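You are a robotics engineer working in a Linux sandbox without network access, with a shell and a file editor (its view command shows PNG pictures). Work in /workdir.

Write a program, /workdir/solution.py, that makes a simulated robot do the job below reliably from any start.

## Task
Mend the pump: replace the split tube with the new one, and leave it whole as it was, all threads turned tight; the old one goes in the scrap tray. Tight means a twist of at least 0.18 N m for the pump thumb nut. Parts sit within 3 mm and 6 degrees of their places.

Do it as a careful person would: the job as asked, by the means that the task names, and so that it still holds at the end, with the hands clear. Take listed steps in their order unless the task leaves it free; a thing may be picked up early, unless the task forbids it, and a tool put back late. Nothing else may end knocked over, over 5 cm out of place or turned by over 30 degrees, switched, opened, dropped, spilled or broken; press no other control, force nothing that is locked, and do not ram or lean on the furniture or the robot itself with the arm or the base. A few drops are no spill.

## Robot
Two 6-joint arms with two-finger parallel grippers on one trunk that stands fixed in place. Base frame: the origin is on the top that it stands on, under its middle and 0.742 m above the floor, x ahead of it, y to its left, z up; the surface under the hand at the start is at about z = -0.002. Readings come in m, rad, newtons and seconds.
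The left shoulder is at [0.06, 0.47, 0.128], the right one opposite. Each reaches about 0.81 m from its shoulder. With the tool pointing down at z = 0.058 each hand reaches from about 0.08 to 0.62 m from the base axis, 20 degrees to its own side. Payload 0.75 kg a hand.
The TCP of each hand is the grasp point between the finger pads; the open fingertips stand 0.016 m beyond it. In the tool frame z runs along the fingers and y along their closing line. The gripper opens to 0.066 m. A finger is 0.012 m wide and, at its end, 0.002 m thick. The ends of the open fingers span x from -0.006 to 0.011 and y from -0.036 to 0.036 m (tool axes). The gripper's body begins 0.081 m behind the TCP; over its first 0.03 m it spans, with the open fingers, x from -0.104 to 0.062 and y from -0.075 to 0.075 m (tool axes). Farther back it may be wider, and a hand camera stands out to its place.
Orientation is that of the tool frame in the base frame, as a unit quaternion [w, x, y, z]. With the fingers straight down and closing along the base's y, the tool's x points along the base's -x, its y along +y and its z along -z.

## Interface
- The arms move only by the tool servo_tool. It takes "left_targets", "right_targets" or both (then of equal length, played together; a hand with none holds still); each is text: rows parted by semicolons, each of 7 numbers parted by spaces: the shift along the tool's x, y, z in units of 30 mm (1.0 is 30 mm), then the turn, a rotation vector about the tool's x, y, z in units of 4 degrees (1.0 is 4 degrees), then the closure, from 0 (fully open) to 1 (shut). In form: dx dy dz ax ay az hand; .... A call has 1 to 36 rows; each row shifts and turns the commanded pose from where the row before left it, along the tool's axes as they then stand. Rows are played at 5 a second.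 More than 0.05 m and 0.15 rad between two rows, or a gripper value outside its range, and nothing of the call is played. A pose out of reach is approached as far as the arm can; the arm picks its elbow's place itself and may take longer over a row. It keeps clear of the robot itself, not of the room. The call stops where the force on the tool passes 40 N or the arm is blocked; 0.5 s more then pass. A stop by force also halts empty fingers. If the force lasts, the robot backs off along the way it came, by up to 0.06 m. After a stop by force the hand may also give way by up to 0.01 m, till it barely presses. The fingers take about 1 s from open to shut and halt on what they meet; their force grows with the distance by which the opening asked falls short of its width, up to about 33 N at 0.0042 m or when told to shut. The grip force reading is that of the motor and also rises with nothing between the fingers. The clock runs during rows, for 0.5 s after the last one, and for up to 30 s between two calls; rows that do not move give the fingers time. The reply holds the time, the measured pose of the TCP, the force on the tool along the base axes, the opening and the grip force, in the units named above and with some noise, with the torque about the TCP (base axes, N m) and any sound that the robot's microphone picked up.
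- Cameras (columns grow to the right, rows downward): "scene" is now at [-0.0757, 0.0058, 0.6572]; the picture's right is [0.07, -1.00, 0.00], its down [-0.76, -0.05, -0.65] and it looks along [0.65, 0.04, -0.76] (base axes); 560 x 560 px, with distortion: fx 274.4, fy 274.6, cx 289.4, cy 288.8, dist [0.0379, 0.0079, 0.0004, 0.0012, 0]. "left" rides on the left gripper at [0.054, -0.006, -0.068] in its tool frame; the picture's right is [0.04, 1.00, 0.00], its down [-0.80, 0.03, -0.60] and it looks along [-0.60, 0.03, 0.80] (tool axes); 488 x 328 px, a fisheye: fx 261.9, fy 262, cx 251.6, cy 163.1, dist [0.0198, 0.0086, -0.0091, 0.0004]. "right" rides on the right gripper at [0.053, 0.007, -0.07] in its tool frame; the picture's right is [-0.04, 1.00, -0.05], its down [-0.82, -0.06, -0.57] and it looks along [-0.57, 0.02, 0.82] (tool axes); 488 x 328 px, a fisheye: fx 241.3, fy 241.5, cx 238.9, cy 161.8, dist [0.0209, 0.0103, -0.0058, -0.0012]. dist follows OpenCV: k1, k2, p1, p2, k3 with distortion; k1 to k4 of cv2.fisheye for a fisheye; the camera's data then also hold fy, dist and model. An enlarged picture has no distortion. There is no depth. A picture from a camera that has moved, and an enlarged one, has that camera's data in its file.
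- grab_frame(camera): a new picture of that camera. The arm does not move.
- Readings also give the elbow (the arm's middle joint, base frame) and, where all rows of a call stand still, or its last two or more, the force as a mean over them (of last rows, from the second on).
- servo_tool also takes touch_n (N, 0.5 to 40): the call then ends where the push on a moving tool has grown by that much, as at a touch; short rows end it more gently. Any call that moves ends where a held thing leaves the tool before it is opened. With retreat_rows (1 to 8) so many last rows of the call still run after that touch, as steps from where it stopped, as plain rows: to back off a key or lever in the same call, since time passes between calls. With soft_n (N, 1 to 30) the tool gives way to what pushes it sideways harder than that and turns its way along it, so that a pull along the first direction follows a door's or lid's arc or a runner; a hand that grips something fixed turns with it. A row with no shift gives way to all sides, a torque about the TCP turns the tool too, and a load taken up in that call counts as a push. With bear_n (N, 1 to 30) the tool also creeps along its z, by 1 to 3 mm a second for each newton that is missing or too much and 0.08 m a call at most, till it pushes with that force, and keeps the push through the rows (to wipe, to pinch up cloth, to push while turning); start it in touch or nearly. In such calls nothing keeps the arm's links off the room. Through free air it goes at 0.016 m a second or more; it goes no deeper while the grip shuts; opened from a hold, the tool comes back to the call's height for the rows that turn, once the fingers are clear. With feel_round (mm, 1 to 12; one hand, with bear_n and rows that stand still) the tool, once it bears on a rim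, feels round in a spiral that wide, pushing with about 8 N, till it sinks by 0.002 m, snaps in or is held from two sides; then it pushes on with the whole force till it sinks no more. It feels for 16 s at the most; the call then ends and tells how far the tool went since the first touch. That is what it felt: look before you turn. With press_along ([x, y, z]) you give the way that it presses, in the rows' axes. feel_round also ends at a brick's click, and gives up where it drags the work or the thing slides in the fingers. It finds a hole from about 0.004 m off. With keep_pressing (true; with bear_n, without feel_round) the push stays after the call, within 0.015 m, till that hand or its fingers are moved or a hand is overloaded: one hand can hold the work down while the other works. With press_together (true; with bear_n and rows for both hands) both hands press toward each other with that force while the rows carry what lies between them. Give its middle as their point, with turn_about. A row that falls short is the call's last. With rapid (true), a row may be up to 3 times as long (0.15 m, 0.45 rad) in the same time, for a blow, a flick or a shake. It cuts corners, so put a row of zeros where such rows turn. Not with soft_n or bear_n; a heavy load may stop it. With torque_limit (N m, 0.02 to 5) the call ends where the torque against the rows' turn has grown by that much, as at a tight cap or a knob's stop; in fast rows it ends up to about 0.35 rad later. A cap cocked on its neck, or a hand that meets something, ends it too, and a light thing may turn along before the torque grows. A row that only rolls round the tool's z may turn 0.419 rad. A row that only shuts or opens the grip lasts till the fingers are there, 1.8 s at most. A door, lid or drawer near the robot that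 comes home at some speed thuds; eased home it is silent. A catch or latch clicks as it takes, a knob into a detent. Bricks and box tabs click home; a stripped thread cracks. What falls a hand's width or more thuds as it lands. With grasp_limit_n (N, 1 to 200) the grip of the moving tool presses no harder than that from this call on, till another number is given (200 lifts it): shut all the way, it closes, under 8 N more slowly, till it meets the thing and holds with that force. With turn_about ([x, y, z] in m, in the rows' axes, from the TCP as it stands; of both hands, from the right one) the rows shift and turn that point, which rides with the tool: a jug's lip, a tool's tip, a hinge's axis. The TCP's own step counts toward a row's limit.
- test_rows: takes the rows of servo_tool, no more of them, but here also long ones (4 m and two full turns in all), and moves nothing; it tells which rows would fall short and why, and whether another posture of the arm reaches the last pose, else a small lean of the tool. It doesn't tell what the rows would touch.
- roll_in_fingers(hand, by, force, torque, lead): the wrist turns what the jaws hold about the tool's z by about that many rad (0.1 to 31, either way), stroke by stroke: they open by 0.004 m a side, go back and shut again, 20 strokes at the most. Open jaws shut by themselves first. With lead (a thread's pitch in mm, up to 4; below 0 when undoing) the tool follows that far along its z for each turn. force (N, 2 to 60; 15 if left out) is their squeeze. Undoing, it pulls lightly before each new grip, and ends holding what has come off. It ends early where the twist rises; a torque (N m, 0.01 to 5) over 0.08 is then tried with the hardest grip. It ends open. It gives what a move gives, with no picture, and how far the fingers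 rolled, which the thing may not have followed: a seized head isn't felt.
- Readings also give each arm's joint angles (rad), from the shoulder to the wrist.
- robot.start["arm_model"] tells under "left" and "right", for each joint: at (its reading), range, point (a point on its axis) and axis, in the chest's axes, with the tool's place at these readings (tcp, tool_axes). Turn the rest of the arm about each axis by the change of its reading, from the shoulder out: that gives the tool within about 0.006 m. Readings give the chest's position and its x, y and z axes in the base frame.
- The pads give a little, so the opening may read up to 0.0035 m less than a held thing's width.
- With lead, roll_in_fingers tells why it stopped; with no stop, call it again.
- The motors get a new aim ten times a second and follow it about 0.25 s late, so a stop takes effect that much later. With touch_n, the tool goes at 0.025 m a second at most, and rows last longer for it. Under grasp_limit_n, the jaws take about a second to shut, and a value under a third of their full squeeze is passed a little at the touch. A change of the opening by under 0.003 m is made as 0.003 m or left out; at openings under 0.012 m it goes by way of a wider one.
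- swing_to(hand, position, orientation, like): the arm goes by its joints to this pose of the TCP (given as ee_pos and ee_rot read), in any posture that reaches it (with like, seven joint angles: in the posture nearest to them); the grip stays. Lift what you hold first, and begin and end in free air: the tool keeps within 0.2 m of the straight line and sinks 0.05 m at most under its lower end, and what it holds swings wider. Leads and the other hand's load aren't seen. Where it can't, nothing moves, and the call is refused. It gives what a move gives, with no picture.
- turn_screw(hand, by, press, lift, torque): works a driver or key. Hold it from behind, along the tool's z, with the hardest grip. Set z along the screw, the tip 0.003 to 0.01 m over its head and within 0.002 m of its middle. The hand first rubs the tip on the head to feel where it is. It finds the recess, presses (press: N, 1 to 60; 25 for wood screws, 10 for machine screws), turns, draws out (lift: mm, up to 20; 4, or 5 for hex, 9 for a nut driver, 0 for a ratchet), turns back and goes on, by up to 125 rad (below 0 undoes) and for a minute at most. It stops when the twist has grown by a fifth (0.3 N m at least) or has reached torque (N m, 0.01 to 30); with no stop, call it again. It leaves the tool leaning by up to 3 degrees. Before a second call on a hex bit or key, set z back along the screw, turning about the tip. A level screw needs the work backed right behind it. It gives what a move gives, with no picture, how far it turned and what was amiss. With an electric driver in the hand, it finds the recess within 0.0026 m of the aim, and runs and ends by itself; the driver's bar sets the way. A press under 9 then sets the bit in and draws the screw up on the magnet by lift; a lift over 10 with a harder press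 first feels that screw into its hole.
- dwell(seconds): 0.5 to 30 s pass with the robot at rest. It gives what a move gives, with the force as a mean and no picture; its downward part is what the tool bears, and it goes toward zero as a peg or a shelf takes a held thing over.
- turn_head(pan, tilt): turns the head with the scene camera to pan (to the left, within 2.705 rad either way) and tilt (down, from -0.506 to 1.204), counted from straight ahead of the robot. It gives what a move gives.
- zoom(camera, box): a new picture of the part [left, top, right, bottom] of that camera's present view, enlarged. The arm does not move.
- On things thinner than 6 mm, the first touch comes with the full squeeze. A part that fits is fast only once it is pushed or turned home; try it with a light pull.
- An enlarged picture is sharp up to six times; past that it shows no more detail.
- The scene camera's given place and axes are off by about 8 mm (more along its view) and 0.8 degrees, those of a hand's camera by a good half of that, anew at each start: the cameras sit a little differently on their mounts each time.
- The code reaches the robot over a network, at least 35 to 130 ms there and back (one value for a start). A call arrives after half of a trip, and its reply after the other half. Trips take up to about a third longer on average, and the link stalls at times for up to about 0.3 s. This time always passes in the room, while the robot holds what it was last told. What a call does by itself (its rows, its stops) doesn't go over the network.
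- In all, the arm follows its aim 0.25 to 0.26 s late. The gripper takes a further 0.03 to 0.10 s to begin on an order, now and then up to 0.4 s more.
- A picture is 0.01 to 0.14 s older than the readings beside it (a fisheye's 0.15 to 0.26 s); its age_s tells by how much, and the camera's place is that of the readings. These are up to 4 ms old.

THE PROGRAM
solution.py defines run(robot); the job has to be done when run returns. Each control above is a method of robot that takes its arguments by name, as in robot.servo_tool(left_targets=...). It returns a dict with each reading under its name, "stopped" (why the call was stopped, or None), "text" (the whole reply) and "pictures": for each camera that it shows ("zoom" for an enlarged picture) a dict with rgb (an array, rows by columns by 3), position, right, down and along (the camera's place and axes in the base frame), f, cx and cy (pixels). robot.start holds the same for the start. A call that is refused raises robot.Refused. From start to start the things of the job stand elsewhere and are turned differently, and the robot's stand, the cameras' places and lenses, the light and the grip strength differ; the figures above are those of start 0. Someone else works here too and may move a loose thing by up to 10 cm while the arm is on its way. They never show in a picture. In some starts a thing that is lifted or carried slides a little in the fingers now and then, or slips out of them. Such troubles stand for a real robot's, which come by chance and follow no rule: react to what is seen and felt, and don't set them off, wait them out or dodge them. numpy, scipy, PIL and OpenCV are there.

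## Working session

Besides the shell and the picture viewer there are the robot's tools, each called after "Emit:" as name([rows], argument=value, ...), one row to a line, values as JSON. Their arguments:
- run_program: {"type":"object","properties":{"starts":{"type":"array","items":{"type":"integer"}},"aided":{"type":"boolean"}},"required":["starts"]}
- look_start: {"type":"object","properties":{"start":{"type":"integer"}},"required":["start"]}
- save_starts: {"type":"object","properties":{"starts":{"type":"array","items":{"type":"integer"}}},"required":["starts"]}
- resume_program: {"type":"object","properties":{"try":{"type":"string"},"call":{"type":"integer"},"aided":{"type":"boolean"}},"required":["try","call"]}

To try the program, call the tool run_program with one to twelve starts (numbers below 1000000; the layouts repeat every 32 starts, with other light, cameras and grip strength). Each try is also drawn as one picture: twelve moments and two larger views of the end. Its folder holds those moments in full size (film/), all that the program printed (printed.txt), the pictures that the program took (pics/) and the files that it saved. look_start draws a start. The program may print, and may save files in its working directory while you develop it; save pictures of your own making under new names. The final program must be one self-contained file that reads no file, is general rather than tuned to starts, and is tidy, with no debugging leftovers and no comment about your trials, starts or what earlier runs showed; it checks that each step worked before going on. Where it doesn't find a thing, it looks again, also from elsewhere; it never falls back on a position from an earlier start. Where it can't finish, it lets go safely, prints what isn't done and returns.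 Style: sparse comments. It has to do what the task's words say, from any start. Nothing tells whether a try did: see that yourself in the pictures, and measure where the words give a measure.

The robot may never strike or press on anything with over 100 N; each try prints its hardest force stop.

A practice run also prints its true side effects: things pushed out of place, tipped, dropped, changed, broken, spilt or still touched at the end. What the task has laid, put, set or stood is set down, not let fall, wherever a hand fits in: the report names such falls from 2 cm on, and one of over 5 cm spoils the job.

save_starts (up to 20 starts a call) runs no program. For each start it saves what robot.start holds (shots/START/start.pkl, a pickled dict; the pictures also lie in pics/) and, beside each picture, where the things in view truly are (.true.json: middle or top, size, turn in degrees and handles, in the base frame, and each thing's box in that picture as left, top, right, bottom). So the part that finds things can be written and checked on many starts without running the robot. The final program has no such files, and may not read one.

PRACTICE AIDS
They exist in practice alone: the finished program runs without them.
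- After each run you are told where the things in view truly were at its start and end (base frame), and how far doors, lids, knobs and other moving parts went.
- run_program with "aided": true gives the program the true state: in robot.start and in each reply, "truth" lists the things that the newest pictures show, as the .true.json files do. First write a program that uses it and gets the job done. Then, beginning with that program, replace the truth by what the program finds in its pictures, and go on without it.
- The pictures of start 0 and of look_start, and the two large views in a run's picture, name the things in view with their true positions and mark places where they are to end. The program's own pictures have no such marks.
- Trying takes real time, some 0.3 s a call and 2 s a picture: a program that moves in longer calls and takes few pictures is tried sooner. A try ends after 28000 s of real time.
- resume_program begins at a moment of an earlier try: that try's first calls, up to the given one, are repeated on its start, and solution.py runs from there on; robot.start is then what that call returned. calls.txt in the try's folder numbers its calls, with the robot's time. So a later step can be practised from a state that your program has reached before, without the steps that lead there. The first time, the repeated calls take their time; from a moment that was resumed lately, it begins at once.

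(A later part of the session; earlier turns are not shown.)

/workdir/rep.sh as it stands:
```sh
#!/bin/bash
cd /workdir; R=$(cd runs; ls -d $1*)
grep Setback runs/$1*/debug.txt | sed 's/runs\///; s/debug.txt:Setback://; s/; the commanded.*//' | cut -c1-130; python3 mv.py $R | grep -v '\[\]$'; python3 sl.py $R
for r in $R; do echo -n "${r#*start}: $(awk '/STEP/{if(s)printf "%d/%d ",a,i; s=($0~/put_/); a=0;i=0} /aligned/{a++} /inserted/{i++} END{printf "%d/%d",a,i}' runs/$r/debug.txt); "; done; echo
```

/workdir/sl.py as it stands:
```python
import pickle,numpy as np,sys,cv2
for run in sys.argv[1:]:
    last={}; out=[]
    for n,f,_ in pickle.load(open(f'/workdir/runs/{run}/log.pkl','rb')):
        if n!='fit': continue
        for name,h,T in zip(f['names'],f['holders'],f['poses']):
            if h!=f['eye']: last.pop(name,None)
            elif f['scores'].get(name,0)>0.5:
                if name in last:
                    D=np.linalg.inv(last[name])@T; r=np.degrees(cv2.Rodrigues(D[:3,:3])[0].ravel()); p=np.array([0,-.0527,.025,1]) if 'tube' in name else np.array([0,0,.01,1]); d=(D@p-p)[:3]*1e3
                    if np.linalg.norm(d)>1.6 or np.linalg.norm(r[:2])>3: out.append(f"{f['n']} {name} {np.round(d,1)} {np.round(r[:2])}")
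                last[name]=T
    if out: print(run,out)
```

Emit:
run_program(starts=[64,65,66,67,68,69,71,72,74,77,78,79], aided=true)

```text
start 64: the program ran to its end; ended at 1141 s after 639 calls; force stops 0; side effects: none; picture: runs/025_start64/film.png
truly, at the start (base frame, m): pump rotor middle [0.316, 0.021, 0.068], turned -77.0 degrees; new tube middle [0.318, 0.197, 0.024], turned -75.0 degrees; pump cover middle [0.312, 0.02, 0.088], turned -77.0 degrees; pump thumb nut middle [0.3, 0.071, 0.09], turned -77.0 degrees; pump thumb nut middle [0.324, -0.03, 0.091], turned 3.0 degrees; split tube middle [0.296, 0.017, 0.075], turned -77.0 degrees; scrap tray top [0.396, -0.193, 0.013], turned 95.0 degrees; detergent pump middle [0.312, 0.021, 0.053], turned -77.0 degrees; scrap tray middle [0.396, -0.193, 0.021], turned 95.0 degrees; detergent pump board middle [0.33, 0.025, 0.009], turned -77.0 degrees; detergent pump leaflet middle [0.597, 0.032, 0.13], turned -77.0 degrees
truly, at the end (base frame, m): pump rotor middle [0.317, 0.022, 0.068], turned -77.0 degrees; new tube middle [0.296, 0.017, 0.075], turned -78.0 degrees; pump cover middle [0.313, 0.021, 0.088], turned -77.0 degrees; pump thumb nut middle [0.301, 0.072, 0.09], turned 60.0 degrees; pump thumb nut middle [0.324, -0.029, 0.09], turned 104.0 degrees; split tube middle [0.398, -0.189, 0.028], turned -175.0 degrees; scrap tray top [0.397, -0.192, 0.013], turned 95.0 degrees; scrap tray middle [0.397, -0.192, 0.021], turned 95.0 degrees; detergent pump middle [0.313, 0.021, 0.053], turned -77.0 degrees; detergent pump board middle [0.331, 0.025, 0.009], turned -77.0 degrees
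[639 1140s] ALL DONE
[639 1140s] real time 1684 cpu 42

start 65: the program ran to its end; ended at 1118 s after 634 calls; force stops 0; side effects: none; picture: runs/025_start65/film.png
truly, at the start (base frame, m): pump rotor middle [0.316, 0.015, 0.067], turned -96.0 degrees; new tube middle [0.41, 0.138, 0.023], turned 27.0 degrees; pump cover middle [0.311, 0.016, 0.087], turned -96.0 degrees; pump thumb nut middle [0.318, 0.067, 0.089], turned -96.0 degrees; pump thumb nut middle [0.306, -0.036, 0.09], turned -5.0 degrees; split tube middle [0.295, 0.017, 0.074], turned -96.0 degrees; scrap tray top [0.299, -0.236, 0.012], turned 79.0 degrees; detergent pump middle [0.312, 0.016, 0.052], turned -96.0 degrees; detergent pump board middle [0.33, 0.013, 0.008], turned -96.0 degrees; scrap tray middle [0.299, -0.236, 0.02], turned 79.0 degrees; detergent pump leaflet middle [0.581, -0.022, 0.129], turned -96.0 degrees
truly, at the end (base frame, m): pump rotor middle [0.316, 0.015, 0.067], turned -97.0 degrees; new tube middle [0.296, 0.017, 0.074], turned -97.0 degrees; pump cover middle [0.312, 0.015, 0.087], turned -97.0 degrees; pump thumb nut middle [0.318, 0.067, 0.089], turned 142.0 degrees; pump thumb nut middle [0.306, -0.036, 0.089], turned -98.0 degrees; split tube middle [0.301, -0.231, 0.027], turned -101.0 degrees; scrap tray top [0.3, -0.235, 0.012], turned 79.0 degrees; scrap tray middle [0.3, -0.235, 0.02], turned 79.0 degrees; detergent pump middle [0.312, 0.016, 0.052], turned -97.0 degrees; detergent pump board middle [0.33, 0.013, 0.008], turned -96.0 degrees
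[634 1118s] ALL DONE
[634 1118s] real time 1693 cpu 41

start 66: the program ran to its end; ended at 1049 s after 572 calls; force stops 0; side effects: none; picture: runs/025_start66/film.png
truly, at the start (base frame, m): pump rotor middle [0.235, -0.031, 0.07], turned -81.0 degrees; new tube middle [0.227, 0.175, 0.024], turned 52.0 degrees; pump cover middle [0.23, -0.031, 0.09], turned -81.0 degrees; pump thumb nut middle [0.223, 0.022, 0.092], turned -81.0 degrees; pump thumb nut middle [0.239, -0.084, 0.093], turned 107.0 degrees; split tube middle [0.214, -0.034, 0.077], turned -81.0 degrees; scrap tray top [0.288, -0.286, 0.013], turned 108.0 degrees; detergent pump leaflet middle [0.507, 0.001, 0.13], turned -84.0 degrees; detergent pump middle [0.231, -0.031, 0.055], turned -81.0 degrees; detergent pump board middle [0.25, -0.028, 0.009], turned -81.0 degrees; scrap tray middle [0.288, -0.286, 0.021], turned 108.0 degrees
truly, at the end (base frame, m): pump rotor middle [0.235, -0.031, 0.07], turned -82.0 degrees; new tube middle [0.214, -0.035, 0.077], turned -82.0 degrees; pump cover middle [0.231, -0.031, 0.09], turned -82.0 degrees; pump thumb nut middle [0.223, 0.021, 0.092], turned -14.0 degrees; pump thumb nut middle [0.239, -0.085, 0.092], turned 98.0 degrees; split tube middle [0.291, -0.283, 0.028], turned -162.0 degrees; scrap tray top [0.288, -0.287, 0.013], turned 108.0 degrees; scrap tray middle [0.288, -0.287, 0.021], turned 108.0 degrees; detergent pump middle [0.231, -0.032, 0.055], turned -82.0 degrees; detergent pump board middle [0.25, -0.029, 0.009], turned -81.0 degrees; detergent pump leaflet middle [0.507, 0.001, 0.13], turned -84.0 degrees
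[572 1049s] ALL DONE
[572 1049s] real time 1644 cpu 39

start 67: the program ran to its end; ended at 1092 s after 973 calls; force stops 0; side effects: none; picture: runs/025_start67/film.png
truly, at the start (base frame, m): pump rotor middle [0.312, -0.037, 0.07], turned -83.0 degrees; new tube middle [0.311, 0.107, 0.025], turned -171.0 degrees; pump cover middle [0.307, -0.037, 0.091], turned -83.0 degrees; pump thumb nut middle [0.301, 0.016, 0.093], turned -83.0 degrees; pump thumb nut middle [0.314, -0.09, 0.093], turned -83.0 degrees; split tube middle [0.29, -0.039, 0.077], turned -83.0 degrees; scrap tray top [0.356, -0.28, 0.013], turned 4.0 degrees; detergent pump middle [0.307, -0.037, 0.055], turned -83.0 degrees; detergent pump board middle [0.326, -0.035, 0.009], turned -83.0 degrees; scrap tray middle [0.356, -0.28, 0.022], turned 4.0 degrees; detergent pump leaflet middle [0.583, 0.096, 0.131], turned -85.0 degrees
truly, at the end (base frame, m): pump rotor middle [0.312, -0.037, 0.07], turned -83.0 degrees; new tube middle [0.291, -0.04, 0.077], turned -83.0 degrees; pump cover middle [0.308, -0.037, 0.091], turned -83.0 degrees; pump thumb nut middle [0.301, 0.016, 0.093], turned -14.0 degrees; pump thumb nut middle [0.318, -0.154, 0.022], turned 98.0 degrees; split tube middle [0.36, -0.276, 0.029], turned -176.0 degrees; scrap tray top [0.356, -0.28, 0.013], turned 3.0 degrees; scrap tray middle [0.356, -0.28, 0.022], turned 3.0 degrees; detergent pump middle [0.307, -0.037, 0.055], turned -83.0 degrees; detergent pump board middle [0.326, -0.035, 0.009], turned -83.0 degrees; detergent pump leaflet middle [0.583, 0.096, 0.131], turned -85.0 degrees
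[973 1092s] GAVE UP
[973 1092s] real time 1680 cpu 78

start 68: the program ran to its end; ended at 1055 s after 597 calls; force stops 0; side effects: none; picture: runs/025_start68/film.png
truly, at the start (base frame, m): pump rotor middle [0.285, -0.057, 0.07], turned -95.0 degrees; new tube middle [0.348, 0.08, 0.025], turned 103.0 degrees; pump cover middle [0.281, -0.057, 0.09], turned -95.0 degrees; pump thumb nut middle [0.286, -0.005, 0.092], turned -95.0 degrees; pump thumb nut middle [0.277, -0.109, 0.092], turned -95.0 degrees; split tube middle [0.264, -0.055, 0.077], turned -95.0 degrees; scrap tray top [0.255, -0.309, 0.014], turned 86.0 degrees; detergent pump middle [0.281, -0.057, 0.055], turned -95.0 degrees; detergent pump board middle [0.3, -0.058, 0.01], turned -95.0 degrees; scrap tray middle [0.255, -0.309, 0.022], turned 86.0 degrees; detergent pump leaflet middle [0.564, -0.041, 0.131], turned -95.0 degrees
truly, at the end (base frame, m): pump rotor middle [0.285, -0.057, 0.07], turned -95.0 degrees; new tube middle [0.265, -0.056, 0.077], turned -95.0 degrees; pump cover middle [0.281, -0.057, 0.09], turned -95.0 degrees; pump thumb nut middle [0.286, -0.005, 0.092], turned 161.0 degrees; pump thumb nut middle [0.276, -0.109, 0.092], turned -47.0 degrees; split tube middle [0.26, -0.305, 0.029], turned -94.0 degrees; scrap tray top [0.256, -0.309, 0.014], turned 86.0 degrees; scrap tray middle [0.256, -0.309, 0.022], turned 86.0 degrees; detergent pump middle [0.281, -0.057, 0.055], turned -95.0 degrees; detergent pump board middle [0.3, -0.058, 0.01], turned -95.0 degrees; detergent pump leaflet middle [0.564, -0.041, 0.131], turned -95.0 degrees
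[597 1055s] ALL DONE
[597 1055s] real time 1695 cpu 44

start 69: the program ran to its end; ended at 1101 s after 616 calls; force stops 0; side effects: none; picture: runs/025_start69/film.png
truly, at the start (base frame, m): pump rotor middle [0.329, -0.031, 0.064], turned -81.0 degrees; new tube middle [0.28, 0.175, 0.019], turned 22.0 degrees; pump cover middle [0.325, -0.032, 0.084], turned -81.0 degrees; pump thumb nut middle [0.316, 0.02, 0.086], turned 43.0 degrees; pump thumb nut middle [0.334, -0.083, 0.087], turned 62.0 degrees; split tube middle [0.308, -0.034, 0.071], turned -81.0 degrees; scrap tray top [0.378, -0.26, 0.008], turned -163.0 degrees; detergent pump middle [0.325, -0.031, 0.049], turned -81.0 degrees; scrap tray middle [0.378, -0.26, 0.017], turned -163.0 degrees; detergent pump board middle [0.343, -0.028, 0.004], turned -81.0 degrees; detergent pump leaflet middle [0.59, 0.075, 0.126], turned -80.0 degrees
truly, at the end (base frame, m): pump rotor middle [0.329, -0.031, 0.064], turned -81.0 degrees; new tube middle [0.309, -0.035, 0.071], turned -81.0 degrees; pump cover middle [0.325, -0.031, 0.084], turned -81.0 degrees; pump thumb nut middle [0.317, 0.02, 0.086], turned -56.0 degrees; pump thumb nut middle [0.333, -0.083, 0.086], turned -121.0 degrees; split tube middle [0.381, -0.258, 0.023], turned -163.0 degrees; scrap tray top [0.379, -0.26, 0.008], turned -163.0 degrees; scrap tray middle [0.379, -0.26, 0.017], turned -163.0 degrees; detergent pump middle [0.325, -0.031, 0.049], turned -81.0 degrees; detergent pump board middle [0.344, -0.028, 0.004], turned -81.0 degrees; detergent pump leaflet middle [0.59, 0.075, 0.126], turned -80.0 degrees
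[616 1101s] ALL DONE
[616 1101s] real time 1687 cpu 40

start 71: the program ran to its end; ended at 1070 s after 611 calls; force stops 0; side effects: none; picture: runs/025_start71/film.png
truly, at the start (base frame, m): pump rotor middle [0.288, 0.008, 0.067], turned -80.0 degrees; new tube middle [0.345, 0.236, 0.02], turned -12.0 degrees; pump cover middle [0.283, 0.007, 0.088], turned -80.0 degrees; pump thumb nut middle [0.274, 0.061, 0.091], turned -74.0 degrees; pump thumb nut middle [0.293, -0.048, 0.09], turned -80.0 degrees; split tube middle [0.266, 0.004, 0.074], turned -80.0 degrees; scrap tray top [0.362, -0.226, 0.008], turned 86.0 degrees; detergent pump middle [0.283, 0.007, 0.051], turned -80.0 degrees; scrap tray middle [0.362, -0.226, 0.016], turned 86.0 degrees; detergent pump board middle [0.303, 0.01, 0.004], turned -80.0 degrees; detergent pump leaflet middle [0.576, 0.051, 0.124], turned -80.0 degrees
truly, at the end (base frame, m): pump rotor middle [0.288, 0.008, 0.067], turned -80.0 degrees; new tube middle [0.267, 0.004, 0.074], turned -80.0 degrees; pump cover middle [0.284, 0.008, 0.088], turned -80.0 degrees; pump thumb nut middle [0.275, 0.062, 0.09], turned -174.0 degrees; pump thumb nut middle [0.293, -0.047, 0.09], turned 4.0 degrees; split tube middle [0.369, -0.222, 0.024], turned -94.0 degrees; scrap tray top [0.363, -0.226, 0.008], turned 86.0 degrees; scrap tray middle [0.363, -0.226, 0.016], turned 86.0 degrees; detergent pump middle [0.284, 0.007, 0.051], turned -80.0 degrees; detergent pump board middle [0.303, 0.011, 0.004], turned -80.0 degrees; detergent pump leaflet middle [0.576, 0.051, 0.124], turned -80.0 degrees
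[611 1070s] ALL DONE
[611 1070s] real time 1550 cpu 40

start 72: the program ran to its end; ended at 446 s after 290 calls; force stops 0; side effects: none; picture: runs/025_start72/film.png
truly, at the start (base frame, m): pump rotor middle [0.252, -0.014, 0.071], turned -76.0 degrees; new tube middle [0.215, 0.101, 0.024], turned 115.0 degrees; pump cover middle [0.248, -0.016, 0.092], turned -76.0 degrees; pump thumb nut middle [0.235, 0.038, 0.095], turned 78.0 degrees; pump thumb nut middle [0.261, -0.069, 0.096], turned 140.0 degrees; split tube middle [0.231, -0.02, 0.078], turned -76.0 degrees; scrap tray top [0.32, -0.274, 0.012], turned 99.0 degrees; scrap tray middle [0.32, -0.274, 0.021], turned 99.0 degrees; detergent pump middle [0.248, -0.015, 0.055], turned -76.0 degrees; detergent pump board middle [0.267, -0.011, 0.008], turned -76.0 degrees; detergent pump leaflet middle [0.54, -0.026, 0.129], turned -76.0 degrees
truly, at the end (base frame, m): pump rotor middle [0.252, -0.015, 0.071], turned -76.0 degrees; new tube middle [0.274, 0.141, 0.024], turned 113.0 degrees; pump cover middle [0.104, -0.158, 0.007], turned -75.0 degrees; pump thumb nut middle [0.183, 0.178, 0.016], turned 178.0 degrees; pump thumb nut middle [0.283, -0.139, 0.016], turned -60.0 degrees; split tube middle [0.325, -0.273, 0.028], turned -171.0 degrees; scrap tray top [0.321, -0.274, 0.012], turned 99.0 degrees; scrap tray middle [0.321, -0.274, 0.021], turned 99.0 degrees; detergent pump middle [0.248, -0.016, 0.055], turned -76.0 degrees; detergent pump board middle [0.267, -0.011, 0.008], turned -76.0 degrees; detergent pump leaflet middle [0.54, -0.026, 0.129], turned -76.0 degrees
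[290 439s] GAVE UP
[290 439s] real time 659 cpu 32

start 74: the program ran to its end; ended at 1149 s after 609 calls; force stops 0; side effects: none; picture: runs/025_start74/film.png
truly, at the start (base frame, m): pump rotor middle [0.296, -0.089, 0.066], turned -99.0 degrees; new tube middle [0.359, 0.061, 0.022], turned 164.0 degrees; pump cover middle [0.292, -0.088, 0.086], turned -99.0 degrees; pump thumb nut middle [0.301, -0.037, 0.088], turned -99.0 degrees; pump thumb nut middle [0.284, -0.14, 0.088], turned -99.0 degrees; split tube middle [0.276, -0.086, 0.073], turned -99.0 degrees; scrap tray top [0.268, -0.317, 0.011], turned 75.0 degrees; detergent pump middle [0.292, -0.088, 0.051], turned -99.0 degrees; detergent pump board middle [0.31, -0.091, 0.007], turned -99.0 degrees; scrap tray middle [0.268, -0.317, 0.019], turned 75.0 degrees; detergent pump leaflet middle [0.581, -0.057, 0.128], turned -100.0 degrees
truly, at the end (base frame, m): pump rotor middle [0.297, -0.089, 0.066], turned -99.0 degrees; new tube middle [0.276, -0.086, 0.073], turned -99.0 degrees; pump cover middle [0.291, -0.088, 0.086], turned -100.0 degrees; pump thumb nut middle [0.301, -0.037, 0.088], turned 98.0 degrees; pump thumb nut middle [0.284, -0.139, 0.088], turned -144.0 degrees; split tube middle [0.275, -0.314, 0.026], turned -105.0 degrees; scrap tray top [0.269, -0.317, 0.011], turned 75.0 degrees; scrap tray middle [0.269, -0.317, 0.019], turned 75.0 degrees; detergent pump middle [0.293, -0.088, 0.051], turned -100.0 degrees; detergent pump board middle [0.311, -0.091, 0.007], turned -99.0 degrees; detergent pump leaflet middle [0.581, -0.057, 0.128], turned -100.0 degrees
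[609 1149s] ALL DONE
[609 1149s] real time 1838 cpu 44

start 77: the program ran to its end; ended at 1231 s after 707 calls; force stops 0; side effects: none; picture: runs/025_start77/film.png
truly, at the start (base frame, m): pump rotor middle [0.327, 0.041, 0.069], turned -87.0 degrees; new tube middle [0.416, 0.202, 0.021], turned 2.0 degrees; pump cover middle [0.322, 0.041, 0.09], turned -87.0 degrees; pump thumb nut middle [0.319, 0.096, 0.092], turned -87.0 degrees; pump thumb nut middle [0.325, -0.015, 0.092], turned -87.0 degrees; split tube middle [0.304, 0.04, 0.076], turned -87.0 degrees; scrap tray top [0.324, -0.222, 0.01], turned 88.0 degrees; scrap tray middle [0.324, -0.222, 0.018], turned 88.0 degrees; detergent pump middle [0.322, 0.041, 0.053], turned -87.0 degrees; detergent pump board middle [0.342, 0.042, 0.006], turned -87.0 degrees; detergent pump leaflet middle [0.606, 0.022, 0.126], turned -83.0 degrees
truly, at the end (base frame, m): pump rotor middle [0.327, 0.04, 0.069], turned -87.0 degrees; new tube middle [0.305, 0.038, 0.076], turned -88.0 degrees; pump cover middle [0.323, 0.039, 0.09], turned -87.0 degrees; pump thumb nut middle [0.32, 0.095, 0.092], turned -41.0 degrees; pump thumb nut middle [0.325, -0.015, 0.092], turned -61.0 degrees; split tube middle [0.327, -0.22, 0.025], turned -93.0 degrees; scrap tray top [0.324, -0.222, 0.01], turned 88.0 degrees; scrap tray middle [0.324, -0.222, 0.018], turned 88.0 degrees; detergent pump middle [0.323, 0.04, 0.053], turned -87.0 degrees; detergent pump board middle [0.342, 0.041, 0.006], turned -87.0 degrees
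[707 1231s] ALL DONE
[707 1231s] real time 1908 cpu 46

start 78: the program ran to its end; ended at 1004 s after 552 calls; force stops 0; side effects: none; picture: runs/025_start78/film.png
truly, at the start (base frame, m): pump rotor middle [0.313, -0.04, 0.065], turned -80.0 degrees; new tube middle [0.275, 0.179, 0.019], turned 157.0 degrees; pump cover middle [0.308, -0.041, 0.086], turned -80.0 degrees; pump thumb nut middle [0.299, 0.013, 0.089], turned 150.0 degrees; pump thumb nut middle [0.318, -0.094, 0.088], turned -80.0 degrees; split tube middle [0.291, -0.043, 0.072], turned -80.0 degrees; scrap tray top [0.37, -0.292, 0.007], turned 109.0 degrees; detergent pump middle [0.308, -0.04, 0.05], turned -80.0 degrees; scrap tray middle [0.37, -0.292, 0.016], turned 109.0 degrees; detergent pump board middle [0.327, -0.037, 0.003], turned -80.0 degrees; detergent pump leaflet middle [0.568, 0.018, 0.124], turned -79.0 degrees
truly, at the end (base frame, m): pump rotor middle [0.313, -0.039, 0.065], turned -81.0 degrees; new tube middle [0.291, -0.044, 0.072], turned -81.0 degrees; pump cover middle [0.308, -0.04, 0.086], turned -81.0 degrees; pump thumb nut middle [0.3, 0.013, 0.088], turned 135.0 degrees; pump thumb nut middle [0.317, -0.094, 0.088], turned 168.0 degrees; split tube middle [0.373, -0.29, 0.023], turned -161.0 degrees; scrap tray top [0.37, -0.292, 0.007], turned 109.0 degrees; scrap tray middle [0.37, -0.292, 0.016], turned 109.0 degrees; detergent pump middle [0.309, -0.04, 0.05], turned -81.0 degrees; detergent pump board middle [0.328, -0.037, 0.003], turned -80.0 degrees
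[552 1004s] ALL DONE
[552 1004s] real time 1609 cpu 37

start 79: the program ran to its end; ended at 957 s after 531 calls; force stops 0; side effects: none; picture: runs/025_start79/film.png
truly, at the start (base frame, m): pump rotor middle [0.212, -0.032, 0.072], turned -78.0 degrees; new tube middle [0.234, 0.188, 0.026], turned -140.0 degrees; pump cover middle [0.208, -0.033, 0.093], turned -78.0 degrees; pump thumb nut middle [0.197, 0.02, 0.095], turned 73.0 degrees; pump thumb nut middle [0.219, -0.085, 0.095], turned -78.0 degrees; split tube middle [0.191, -0.036, 0.079], turned -78.0 degrees; scrap tray top [0.281, -0.282, 0.015], turned 113.0 degrees; scrap tray middle [0.281, -0.282, 0.023], turned 113.0 degrees; detergent pump leaflet middle [0.491, -0.056, 0.132], turned -81.0 degrees; detergent pump middle [0.208, -0.033, 0.057], turned -78.0 degrees; detergent pump board middle [0.227, -0.029, 0.011], turned -78.0 degrees
truly, at the end (base frame, m): pump rotor middle [0.213, -0.032, 0.072], turned -78.0 degrees; new tube middle [0.191, -0.036, 0.079], turned -79.0 degrees; pump cover middle [0.208, -0.032, 0.093], turned -78.0 degrees; pump thumb nut middle [0.197, 0.02, 0.095], turned 77.0 degrees; pump thumb nut middle [0.219, -0.085, 0.095], turned 165.0 degrees; split tube middle [0.286, -0.28, 0.03], turned -156.0 degrees; scrap tray top [0.281, -0.282, 0.015], turned 113.0 degrees; scrap tray middle [0.281, -0.282, 0.023], turned 113.0 degrees; detergent pump middle [0.208, -0.032, 0.057], turned -78.0 degrees; detergent pump leaflet middle [0.491, -0.056, 0.132], turned -81.0 degrees; detergent pump board middle [0.227, -0.028, 0.011], turned -78.0 degrees
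[531 957s] ALL DONE
[531 957s] real time 1518 cpu 36
```

```bash
cd /workdir && ls && ls runs | tail -15 && ./rep.sh 025
```

```text
d
dev
ed.py
lg.py
mk.sh
mont.py
mv.py
old
pics
rep.sh
runs
sh.py
shots
sl.py
solution.py
start0
tg.py
024_start44
024_start46
024_start47
025_start64
025_start65
025_start66
025_start67
025_start68
025_start69
025_start71
025_start72
025_start74
025_start77
025_start78
025_start79
025_start64/ the cover is not where it was.
025_start67/ the grip missed the right nut.
025_start67/ the right nut is out of reach.
025_start67/ the right nut is not where it was.
025_start67/ the right nut was not found.
025_start67/ the right nut was not found.
025_start67/ the right nut was not found.
025_start71/ the cover is not where it was.
025_start72/ the grip missed the new tube.
025_start72/ the new tube is not where it was.
025_start72/ there is no room for the new tube.
025_start72/ there is no room for the new tube.
025_start72/ there is no room for the new tube.
025_start72/ there is no room for the new tube.
025_start74/ the grip missed the split tube.
025_start64 ['306 pump cover [24, -75, 0] dyaw 1 tilt 0']
025_start71 ['316 pump cover [-72, -20, 0] dyaw -1 tilt 0']
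025_start72 ['259 new tube [56, 38, 0] dyaw -3 tilt 0']
025_start67 ['155 cover [ 0.5 -0.2  0.3] [ -5. -10.]', '160 cover [-0.4  0.1  0.2] [ 5. 10.]']
025_start68 ['105 right nut [-0.3  0.2 -5.4] [ 0. -0.]', '130 new tube [ 0.1 -0.1 -6.4] [-1.  1.]']
025_start72 ['53 left nut [ 0.2  0.1 -2.6] [-0. -0.]', '105 split tube [ 0.2  0.8 -1. ] [-5.  1.]', '109 split tube [0.3 0.3 1. ] [6. 0.]']
64: 1/2 1/1 1/1 1/1; 65: 1/4 1/2 1/1 1/2; 66: 1/5 1/1 1/1 1/1; 67: 1/4 1/3 1/1 0/0; 68: 1/5 1/1 1/1 1/2; 69: 1/1 1/2 1/2 1/1; 71: 1/2 1/1 1/1 1/1; 72: 0/0; 74: 1/5 1/1 1/2 1/1; 77: 2/10 1/1 1/1 1/1; 78: 1/2 1/1 1/2 1/1; 79: 1/2 1/1 1/1 1/1; 
```

```bash
cd /workdir && wc -l dev/p*.py && cat dev/p7_job.py
```

```text
   91 dev/p1_math.py
  225 dev/p2_vision.py
  107 dev/p3_shapes.py
  259 dev/p4_arm.py
  335 dev/p5_world.py
  234 dev/p6_handling.py
  276 dev/p7_job.py
   20 dev/plot.py
 1547 total
# ---------------------------------------------------------------- the job

class Repair(Handling):
    STROKE = 2.85
    TIGHT = 0.225
    WRIST_FRICTION = 0.11

    def survey(self):
        """Find the pump, and learn from it how the arms and cameras truly stand."""
        self.pump.expected = shift(0.26)
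        self.find(self.pump)
        sights = []

        def sight(eye, sway, **search):
            nuts = {nut: spread(0.1, 0.7, 0, 8) for nut in self.nuts}
            seen = self.measure(eye, self.picture(eye, [self.pump]), nuts, sway, [self.pump, self.cover, self.old],
                                search=100, growths=(0.94, 1, 1.06), **search)
            if seen.score > self.pump.good:
                seen.accept()
                T = inv(self.pump.pose()) @ eye.camera()
                sights.append((eye, None if eye is self.head else eye.joints(), pose(T[:3, :3], T[:3, 3] / self.scale)))
                self.calibrate(sights)
            return seen.score > self.pump.good

        sight(self.head, spread(5, 9, 0.5, 0.5))
        for arm in self.arms:
            count, mounted, middle = 0, self.calibrate_mount(arm), self.pump.pose()[:3, 3]
            for turn, back, up, out in ((0, 55, 130, 0), (0.8, 20, 95, 20), (-0.8, 20, 95, 20), (0, 130, 90, 0)):
                over = apply(arm.facing(middle), np.array([out, 0, -up]) * MM)
                self.travel(arm, arm.facing(over, turn) @ shift(back * MM))
                mounted = mounted or self.calibrate_mount(arm)
                count += sight(arm, spread(8, 8, 4, 5), turns=np.arange(-3, 4) * 3 * DEG)
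            if count < 3:
                raise Trouble(f'the {arm.side} camera does not make out the pump')
        for part, x in ((self.new, -0.17), (self.tray, 0.23)):
            part.expected = self.pump.pose() @ shift(x)
            self.find(part)

    def on_nut(self, arm, nut, turn):
        """The tool's pose for turning a nut on its stud, with the fingertips clear of the cover."""
        height = 4.5 * MM + 0.75 * max(self.height(nut), 0)
        return arm.facing(apply(self.pump.pose() @ nut.seat, (0, 0, height + TIP)), turn)

    def nearer(self, part):
        return min(self.arms, key=lambda arm: norm(arm.chain.shoulder - part.pose()[:3, 3]))

    def grip_nut(self, nut):
        arm = self.nearer(nut)
        self.take(arm, nut, inv(nut.pose()) @ self.on_nut(arm, nut, 0))
        return arm

    def regrip(self, arm, nut, turn, force=None):
        """Take hold anew with the wrist at that turn; a hard grip goes deeper, and to the middle of the pads."""
        def goal():
            return self.on_nut(arm, nut, arm.turned()) @ (shift() if force else shift(-MM, 0, MM))

        def too_low(by):
            return arm.height() < self.on_nut(arm, nut, 0)[2, 3] - by * MM

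        def centre():
            arm.settle(goal(), spread(1, 1.2, 3, 30), tries=6 if too_low(2) else 3)

        arm.grip(nut.width * nut.mm + 0.008)
        self.see(arm, nut)
        if too_low(2.2):
            centre()
        caught = too_low(3.2) or arm.roll_to(turn, torque_limit=0.1)
        if not caught:
            centre()
        if caught or too_low(3.2):
            raise Trouble('the fingers do not get clear of the cover')
        self.pinch(arm, nut, force)
        debug('regrip', arm.gap() * 1e3, arm.reading('grasp_force'), 'height', self.height(nut) * 1e3, 'in tool', (inv(arm.pose()) @ nut.pose())[:3, 3] * 1e3, 'tips', (arm.height() - TIP - (self.pump.pose() @ nut.seat)[2, 3]) * 1e3)  # DEV

    def comes_free(self, arm, nut):
        """Try a nut with a light pull."""
        rest, hand = self.height(nut), arm.height()
        nut.put(arm)
        for pull in (0.011, 0.014, 0.017, 0.02):
            if arm.height() < hand + 0.006:
                arm.bear(-pull)
        self.see(arm, nut)
        debug('lifted', self.height(nut) * 1e3, 'lag', arm.lag() * 1e3)  # DEV
        if self.height(nut) > rest + 1.5 * MM:
            return True
        arm.lower(arm.height() - hand, straight=False)
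        nut.put(self.pump)
        self.see(arm, nut)
        return False

    def loosen(self, arm, nut):
        """Begin slowly, as a jerk throws a tight nut out of the jaws."""
        for _ in range(3):
            arm.roll(-0.45, 0.025)
            debug('loosened', arm.torque())  # DEV
            if arm.torque() > -0.22:
                return
            self.regrip(arm, nut, 0)

    def unscrew(self, nut):
        arm = self.grip_nut(nut)
        nut.put(self.pump)
        self.loosen(arm, nut)
        for _ in range(16):
            before = self.height(nut)
            arm.roll_to(-self.STROKE, grasp_limit_n=12)
            self.see(arm, nut)
            height = self.height(nut)
            debug('height', height * 1e3); truth('pump thumb nut')  # DEV
            if (height > 7.5 * MM or 4 * MM < height < before + 0.35 * MM) and self.comes_free(arm, nut):
                self.pinch(arm, nut)
                return self.lift(nut)
            self.regrip(arm, nut, self.STROKE, 12)
        raise Trouble(f'the {nut.name} does not come off')

    def tighten(self, arm, nut):
        """Turn in short strokes from fresh grips till the nut bears the full twist twice; tells whether it does."""
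        borne = 0
        for attempt in range(6):
            self.regrip(arm, nut, arm.rolled() if attempt else -0.5)
            stopped = arm.roll(0.28, 0.012, torque_limit=self.TIGHT - 0.006 * attempt)
            arm.roll(0.04, 0.02)
            borne += arm.torque() > self.TIGHT + self.WRIST_FRICTION + (-0.03 if stopped else 0.05)
            debug('tighten', arm.torque()); truth('pump thumb nut')  # DEV
            if borne == 2:
                return True
        return False

    def screw_down(self, arm, nut):
        def high():
            return self.height(nut) > 3.2 * MM

        for _ in range(18):
            starting = self.height(nut) > 4.5 * MM
            if starting:
                arm.bear(0.004)
            stiff = arm.roll_to(self.STROKE, 0.4 if high() else 0.08, torque_limit=0.07) or arm.torque() > 0.3
            debug('stroke', stiff, arm.turned(), 'twist', arm.torque(), 'lag', arm.lag() * 1e3); truth('pump thumb nut')  # DEV
            if stiff and high():
                arm.roll_to(-self.STROKE, 0.2)
            elif stiff and self.tighten(arm, nut):
                return
            if starting:
                arm.bear(-0.003)
            self.regrip(arm, nut, -self.STROKE, 25)
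            if not high():
                self.pinch(arm, nut)
        raise Trouble(f'the {nut.name} does not get tight')

    def take_off(self, part):
        if isinstance(part, Nut) and part.holder is self.pump:
            self.unscrew(part)
        self.put_aside(part)

    def in_tray(self, part):
        return (self.inset(self.tray, self.tray.shape[0], apply(part.pose(), part.corners)) > 0).all()

    def scrap(self, tube):
        def places():
            return [tube.standing(self.ground(self.tray.pose()[:3, 3]), yaw_of(self.tray.pose()) + turn)
                    for turn in np.arange(4) * np.pi / 2]

        if tube.holder is None and self.in_tray(tube):
            return tube.put(self.tray)
        choice = self.fetch(tube, places())
        arm = tube.holder
        self.travel(arm, shift(z=0.05) @ places()[choice] @ inv(tube.local))
        self.see(arm, tube)
        self.see(arm, self.tray)
        arm.go(shift(z=0.035) @ places()[choice] @ inv(tube.local))
        self.touch_down(tube, places()[choice])
        if not self.in_tray(tube):
            raise Trouble(f'the {tube.name} missed the tray')
        tube.put(self.tray)

    def leave_seated(self, part):
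        arm = part.holder
        self.release(part, self.pump)
        self.see(arm, part)
        T = self.from_seat(part)
        debug('seated', part.name, untwist(T) / spread(1, 1, 1, 1))  # DEV
        if norm(T[:3, 3]) > 2.7 * MM or tilt_of(T) > 4 * DEG:
            raise Trouble(f'the {part.name} does not sit right')

    def put_in(self, part):
        self.install(part)
        self.leave_seated(part)

    def put_on_nut(self, nut):
        if nut.holder is self.pump:
            arm = self.grip_nut(nut)
        else:
            self.install(nut)
            arm = nut.holder
            arm.relax()
        nut.put(self.pump)
        checkpoint(self, 'on_' + nut.name)  # DEV
        self.screw_down(arm, nut)
        nut.put(arm)
        self.leave_seated(nut)

    def let_go(self):
        """Free the hands: what they carry is set down, what is at its seat stays there."""
        for arm in self.out:
            for part in self.held_by(arm):
                if not self.holds(arm, part):
                    part.put(None)
                elif self.at_pump(part) and self.height(part) < (part.free - 3) * part.mm:
                    self.release(part, self.pump)
                else:
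                    self.put_aside(part)
            arm.grip(max(arm.gap() + 0.01, 0.02))
        self.clear()

    def on_seat(self, part):
        """Look whether a part is on its seat."""
        last = part.pose()
        turn = np.round(yaw_of(self.from_seat(part)) / part.period) * part.period
        height = np.clip(self.height(part), 0, part.home * part.mm - 2 * MM)
        part.put(self.pump, self.pump.pose() @ part.seat @ pose(rz(turn), (0, 0, height)))
        arm = self.nearer(part)
        self.travel(arm, arm.facing(apply(part.pose(), (0, 0, 0.08))) @ shift(0.03))
        try:
            self.see(arm, part)
            if norm(self.from_seat(part)[:2, 3]) < 2.5 * MM and self.height(part) < (part.free - 3) * part.mm:
                return True
        except Trouble:
            pass
        part.put(None, last)
        return False

    def take_stock(self, handled):
        """Find out anew where everything is."""
        pump, self.head.fix = self.pump, np.zeros(6)
        if pump.local is None or self.refind(self.head, self.picture(self.head, [pump]), pump, spread(10, 0, 0, 4)) < pump.good:
            self.find(pump)
        if handled.local is None or not (self.at_pump(handled) and self.on_seat(handled)):
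            handled.forget()
        self.clear()
        for part in self.held_by(None)[1:]:
            if part.local is not None and not self.look_at(self.head, part, spread(4, 0, 0, 3)):
                part.forget()
        for part in self.parts:
            if part.local is None:
                self.find(part)

    def persist(self, step, *part):
        """Do a step, starting it anew after a setback; tells whether it got done."""
        for attempt in range(6 if part else 2):
            try:
                if attempt and part:
                    self.let_go()
                    self.take_stock(*part)
                    compare(self)  # DEV
                step(*part)
                return True
            except Trouble as trouble:
                print(f'Setback: {trouble}.')
                checkpoint(self, 'trouble%d' % DEV['rec'].calls)  # DEV
        return False

    def steps(self):
        return [*[(self.take_off, part, 'taken off') for part in (*self.nuts, self.cover)],
                (self.scrap, self.old, 'laid in the scrap tray'),
                *[(self.put_in, part, 'fitted') for part in (self.new, self.cover)],
                *[(self.put_on_nut, nut, 'screwed on tight') for nut in self.nuts]]


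def run(robot):
    repair = Repair(robot)
    going = repair.persist(repair.survey)
    for step, part, state in repair.steps():
        going = going and repair.persist(step, part)
        print(f'The {part.name} is {state}.' if going else f'Not done: the {part.name} is not {state}.')
    if not repair.persist(repair.let_go):
        print('Not done: the hands are not clear.')
```

```bash
cd /workdir && cat dev/p6_handling.py
```

```text
# ---------------------------------------------------------------- taking and placing

class Handling(World):
    def __init__(self, robot):
        super().__init__(robot)
        self.out = list(self.arms)

    def clear(self, but=None):
        """Park the hands, out of each other's way and out of the head's view."""
        for arm in [arm for arm in self.out if arm is not but]:
            self.cross(arm, arm.facing([0.27, arm.sign * 0.34, 0.22]))
            self.out.remove(arm)

    def cross(self, arm, goal, **options):
        """Go to the goal over the top of the pump."""
        top = 0.11 if self.pump.local is None else self.pump.pose()[2, 3] + self.pump.corners[:, 2].max()
        points = np.vstack([(0, 0, TIP)] + [apply(part.local, part.corners) for part in self.held_by(arm)])
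        ends = [(T, top + 0.022 - apply(T, points)[:, 2].min()) for T in (arm.pose(), goal)]
        arm.go(*[shift(z=lift) @ T for T, lift in ends if lift > 0], goal, **options)

    def travel(self, arm, goal):
        self.clear(but=arm)
        self.out = [arm]
        self.cross(arm, goal, rest=2)

    def find(self, part):
        """Search the work place with the head's camera, then with those of the hands."""
        self.clear()
        part.forget()
        tiles = self.tiles(part.expected[:2, 3])
        for tile in tiles:
            if self.search(self.head, part, self.ground(tile)):
                return
        for tile in tiles:
            arm = self.left if tile[1] > 0 else self.right
            post = arm.facing([*tile, 0.19]) @ shift(0.07)
            if 0.3 < arm.posture(post)[0] < 0.58 and norm(post[:2, 3]) > 0.16 and tile[0] < 0.4:
                self.travel(arm, post)
                if self.search(arm, part, self.ground(tile)):
                    return
        raise Trouble(f'the {part.name} was not found')

    def at_pump(self, part):
        return norm((inv(self.pump.pose()) @ part.pose())[:2, 3] - part.seat[:2, 3]) < 0.025

    def sees(self, arm, part):
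        """Measure a part with a hand's camera."""
        held = part.holder is arm
        if held and not self.holds(arm, part):
            raise Trouble(f'the {part.name} slipped out')
        if part.holder is self.pump:
            doubt = spread(0.4, 1, 0.3, 0.5)
        else:
            doubt = spread(0.8, 0.8, 1.2, 1.2) if held else spread(5, 0.2, 0.2, 2.5)
        if isinstance(part, Nut):
            doubt[5] = 8 * DEG
        return (self.look_at_pump if self.at_pump(part) else self.look_at)(arm, part, doubt)

    def see(self, arm, part):
        if not self.sees(arm, part):
            raise Trouble(f'the {part.name} is not where it was')

    def holds(self, arm, part):
        return -0.004 < arm.gap() - part.width * part.mm < 0.003

    def pinch(self, arm, part, force=None):
        """Grip hard, or with a set force and jaws that stop short, so that they cannot shoot the part out."""
        arm.grip(part.width * part.mm - 0.006 if force else 0, grasp_limit_n=force or 200)
        if not self.holds(arm, part):
            raise Trouble(f'the grip missed the {part.name}')

    def efforts(self, part, places, grasps):
        """How awkward each grasp is, by place, arm and grasp; infinite where it cannot be had."""
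        tools, result = np.array(places)[:, None] @ np.array(grasps), []
        lean = np.arccos(np.clip(-tools[..., 2, 2], -1, 1))
        for arm in self.arms:
            stretch, turn = arm.posture(shift(z=0.035) @ tools)
            ok = (stretch > 0.22) & (stretch < 0.592) & (np.abs(turn) < 2.75)
            points = tools[ok][:, :3, :3] @ hand_points(part.opening()).T + tools[ok][:, :3, 3:]
            room = self.room(points.transpose(0, 2, 1), part)
            cost = np.where(ok, 3 * (stretch / 0.59) ** 20 + (turn / 2) ** 2 + lean / 0.15, np.inf)
            cost[ok] += np.where(room < -MM, np.inf, np.maximum(1 - room / 0.012, 0) ** 2).sum(1)
            result.append(cost)
        return np.stack(result, 1)

    def free_places(self, part):
        """The nearest poses in which the part can stand clear of everything, and how far off they are."""
        grid = np.mgrid[0.02:0.42:0.02, -0.28:0.29:0.02].reshape(2, -1).T
        turns = (0,) if isinstance(part, Cover) else np.arange(6) * np.pi / 3
        places = np.array([part.standing(spot, yaw_of(self.pump.pose()) + turn)
                           for spot in map(self.ground, grid[norm(grid) > 0.18]) for turn in turns])
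        half = part.corners.max(0) - part.middle
        outline = [(*(part.middle + half * [x, y, 0])[:2], 0.006) for x in (-1, 0, 1) for y in (-1, 0, 1)]
        points = np.array([apply(T, outline) for T in places])
        inset = self.inset(self.pump, self.pump.shape[-1], points)
        ok = (inset > 0.01).all(1) | (inset < -0.015).all(1)
        ok &= (apply(inv(self.pump.pose()), points)[..., 1] < 0.07).all(1) & (np.abs(points[..., 1]) < 0.31).all(1)
        places = places[ok][(self.room(points[ok], part) > 0.027).all(1)]
        if not len(places):
            raise Trouble(f'there is no room for the {part.name}')
        distances = norm(places[:, :3, 3] - part.pose()[:3, 3])
        nearest = np.argsort(distances)[:40 * len(turns)]
        return places[nearest], distances[nearest]

    def fetch(self, part, places, costs=0):
        """Get the part into a hand that can take it to one of the places; gives that place's index."""
        costs = np.reshape(costs, (-1, 1, 1))
        if part.holder in self.arms:
            total = (costs + self.efforts(part, places, [inv(part.local)]))[:, self.arms.index(part.holder), 0]
            if np.isfinite(total.min()):
                return total.argmin()
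            raise Trouble(f'the {part.name} cannot get there in this grasp')
        grasps = [part.grasp(turn, lean) for turn in part.turns for lean in part.leans]
        first, last = self.efforts(part, [part.pose()], grasps), costs + self.efforts(part, places, grasps)
        if not np.isfinite(first + last).any():
            stops, distances = self.free_places(part)
            between = self.efforts(part, stops, grasps)
            onward = (between + last.min(0)).min((1, 2)) + distances / 0.05
            if not np.isfinite((first + between).min((1, 2)) + onward).any():
                raise Trouble(f'the {part.name} is out of reach')
            self.set_down(part, stops[self.fetch(part, stops, onward)])
            return self.fetch(part, places, costs)
        place, side, grasp = np.unravel_index((first + last).argmin(), last.shape)
        debug('plan', part.name, self.arms[side].side, 'cost', (first + last).min(), 'grasp', grasp, 'to', places[place][:3, 3] * 1e3)  # DEV
        self.take(self.arms[side], part, grasps[grasp])
        self.lift(part)
        return place

    def take(self, arm, part, grasp):
        arm.closure = 1 - part.opening() / FULL_GAP
        self.travel(arm, shift(z=0.04) @ part.pose() @ grasp)
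        for height in (0.018, 0):
            self.see(arm, part)
            goal = part.pose() @ grasp
            arm.go(shift(z=arm.height() - goal[2, 3]) @ goal, shift(z=height - 2 * MM) @ goal, step=0.008, dither=True)
        arm.settle(goal, spread(1.2, 1.5, 3, 2), tries=3)
        self.pinch(arm, part)
        debug('took', part.name, arm.gap(), arm.reading('grasp_force'), miss(goal, arm.pose()) / spread(1, 1, 1, 1))  # DEV
        part.put(arm)

    def lift(self, part):
        arm, seated = part.holder, self.at_pump(part)
        arm.bear(-0.011)
        for _ in range(3):
            arm.rise((part.free + 8) * part.mm - self.height(part) if seated else 0.02, step=0.005)
            self.see(arm, part)
            if not seated or self.height(part) > (part.free + 1) * part.mm:
                return
            arm.wiggle(0.02)
            if self.height(part) < part.free * part.mm / 2:
                break
        raise Trouble(f'the {part.name} does not come off')

    def release(self, part, holder=None):
        arm = part.holder
        arm.bear(-0.003)
        part.put(holder)
        arm.grip(part.opening())
        arm.bear(-0.012)
        arm.rise(0.025)

    def set_down(self, part, place):
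        arm = part.holder
        self.travel(arm, shift(z=0.03) @ place @ inv(part.local))
        self.touch_down(part, place, 0.006 if self.sees(arm, part) else 0.025)

    def touch_down(self, part, place, margin=0.006):
        arm = part.holder
        arm.go(shift(z=margin) @ place @ inv(part.local), step=0.01)
        if arm.lower(margin + 0.025):
            raise Trouble(f'the {part.name} found nothing to stand on')
        debug('touched', part.name, (part.pose() - place)[:3, 3] * 1e3)  # DEV
        self.release(part)
        self.see(arm, part)

    def put_aside(self, part):
        places, distances = self.free_places(part)
        self.set_down(part, places[self.fetch(part, places, distances / 0.05)])

    def over_seat(self, part, height, offset):
        """The tool's pose that holds the part over its seat, and the point of the part that matters."""
        turn = np.round(yaw_of(self.from_seat(part)) / part.period) * part.period
        goal = self.pump.pose() @ part.seat @ pose(rz(turn), (*offset, height)) @ inv(part.local)
        return goal, apply(part.local, np.r_[part.tips[:2], 0] * part.mm)

    def align(self, part, height, offset):
        arm = part.holder
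        allowed = spread(0.5, 2, 1.5, 15 if isinstance(part, Nut) else 0.35)
        for attempt in range(4):
            self.see(arm, part)
            goal, point = self.over_seat(part, height, offset)
            if not attempt:
                arm.go(shift(z=0.01) @ goal, shift(z=-2 * MM) @ goal, step=0.005, dither=True)
            elif arm.settle(goal, allowed, point):
                break

    def feel_in(self, part, offset):
        """Lower the part, and where it catches work it toward its seat; tells whether it got home."""
        arm, mm = part.holder, part.mm
        for _ in range(5):
            if arm.lower(self.height(part) - (part.free - 4) * mm, 0.002, straight=False):
                arm.lower(self.height(part) + 0.005)
            self.see(arm, part)
            debug('inserted', part.name, untwist(self.from_seat(part)) / spread(1, 1, 1, 1))  # DEV
            height = self.height(part)
            if height < part.home * mm:
                return True
            inside = height < (part.free - 4) * mm
            goal, point = self.over_seat(part, height, np.array(part.lean_on) * mm if inside else offset)
            arm.bear(0.002)
            arm.wiggle(0.015, arm.trim(miss(goal @ shift(*point), arm.pose() @ shift(*point)), point, 0.7))
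        return False

    def insert(self, part):
        arm, mm = part.holder, part.mm
        for attempt in range(6):
            offset = np.array(part.lead_in) * mm + 0.45 * MM * np.sqrt(attempt) * rz(2.4 * attempt)[:2, 0]
            self.align(part, (part.free + 3.5) * mm, offset)
            debug('aligned', part.name, untwist(self.from_seat(part)) / spread(1, 1, 1, 1))  # DEV
            if self.feel_in(part, offset):
                return
            arm.bear(-0.013)
            arm.rise((part.free + 20) * mm - self.height(part))
        raise Trouble(f'the {part.name} does not go into its place')

    def install(self, part):
        turns = np.arange(12) * part.period if isinstance(part, Nut) else (0,)
        places = [self.pump.pose() @ part.seat @ pose(rz(turn)) for turn in turns]
        place = places[self.fetch(part, places)]
        self.travel(part.holder, shift(z=(part.free + 18) * part.mm) @ place @ inv(part.local))
        checkpoint(self, 'over_' + part.name)  # DEV
        self.insert(part)
```

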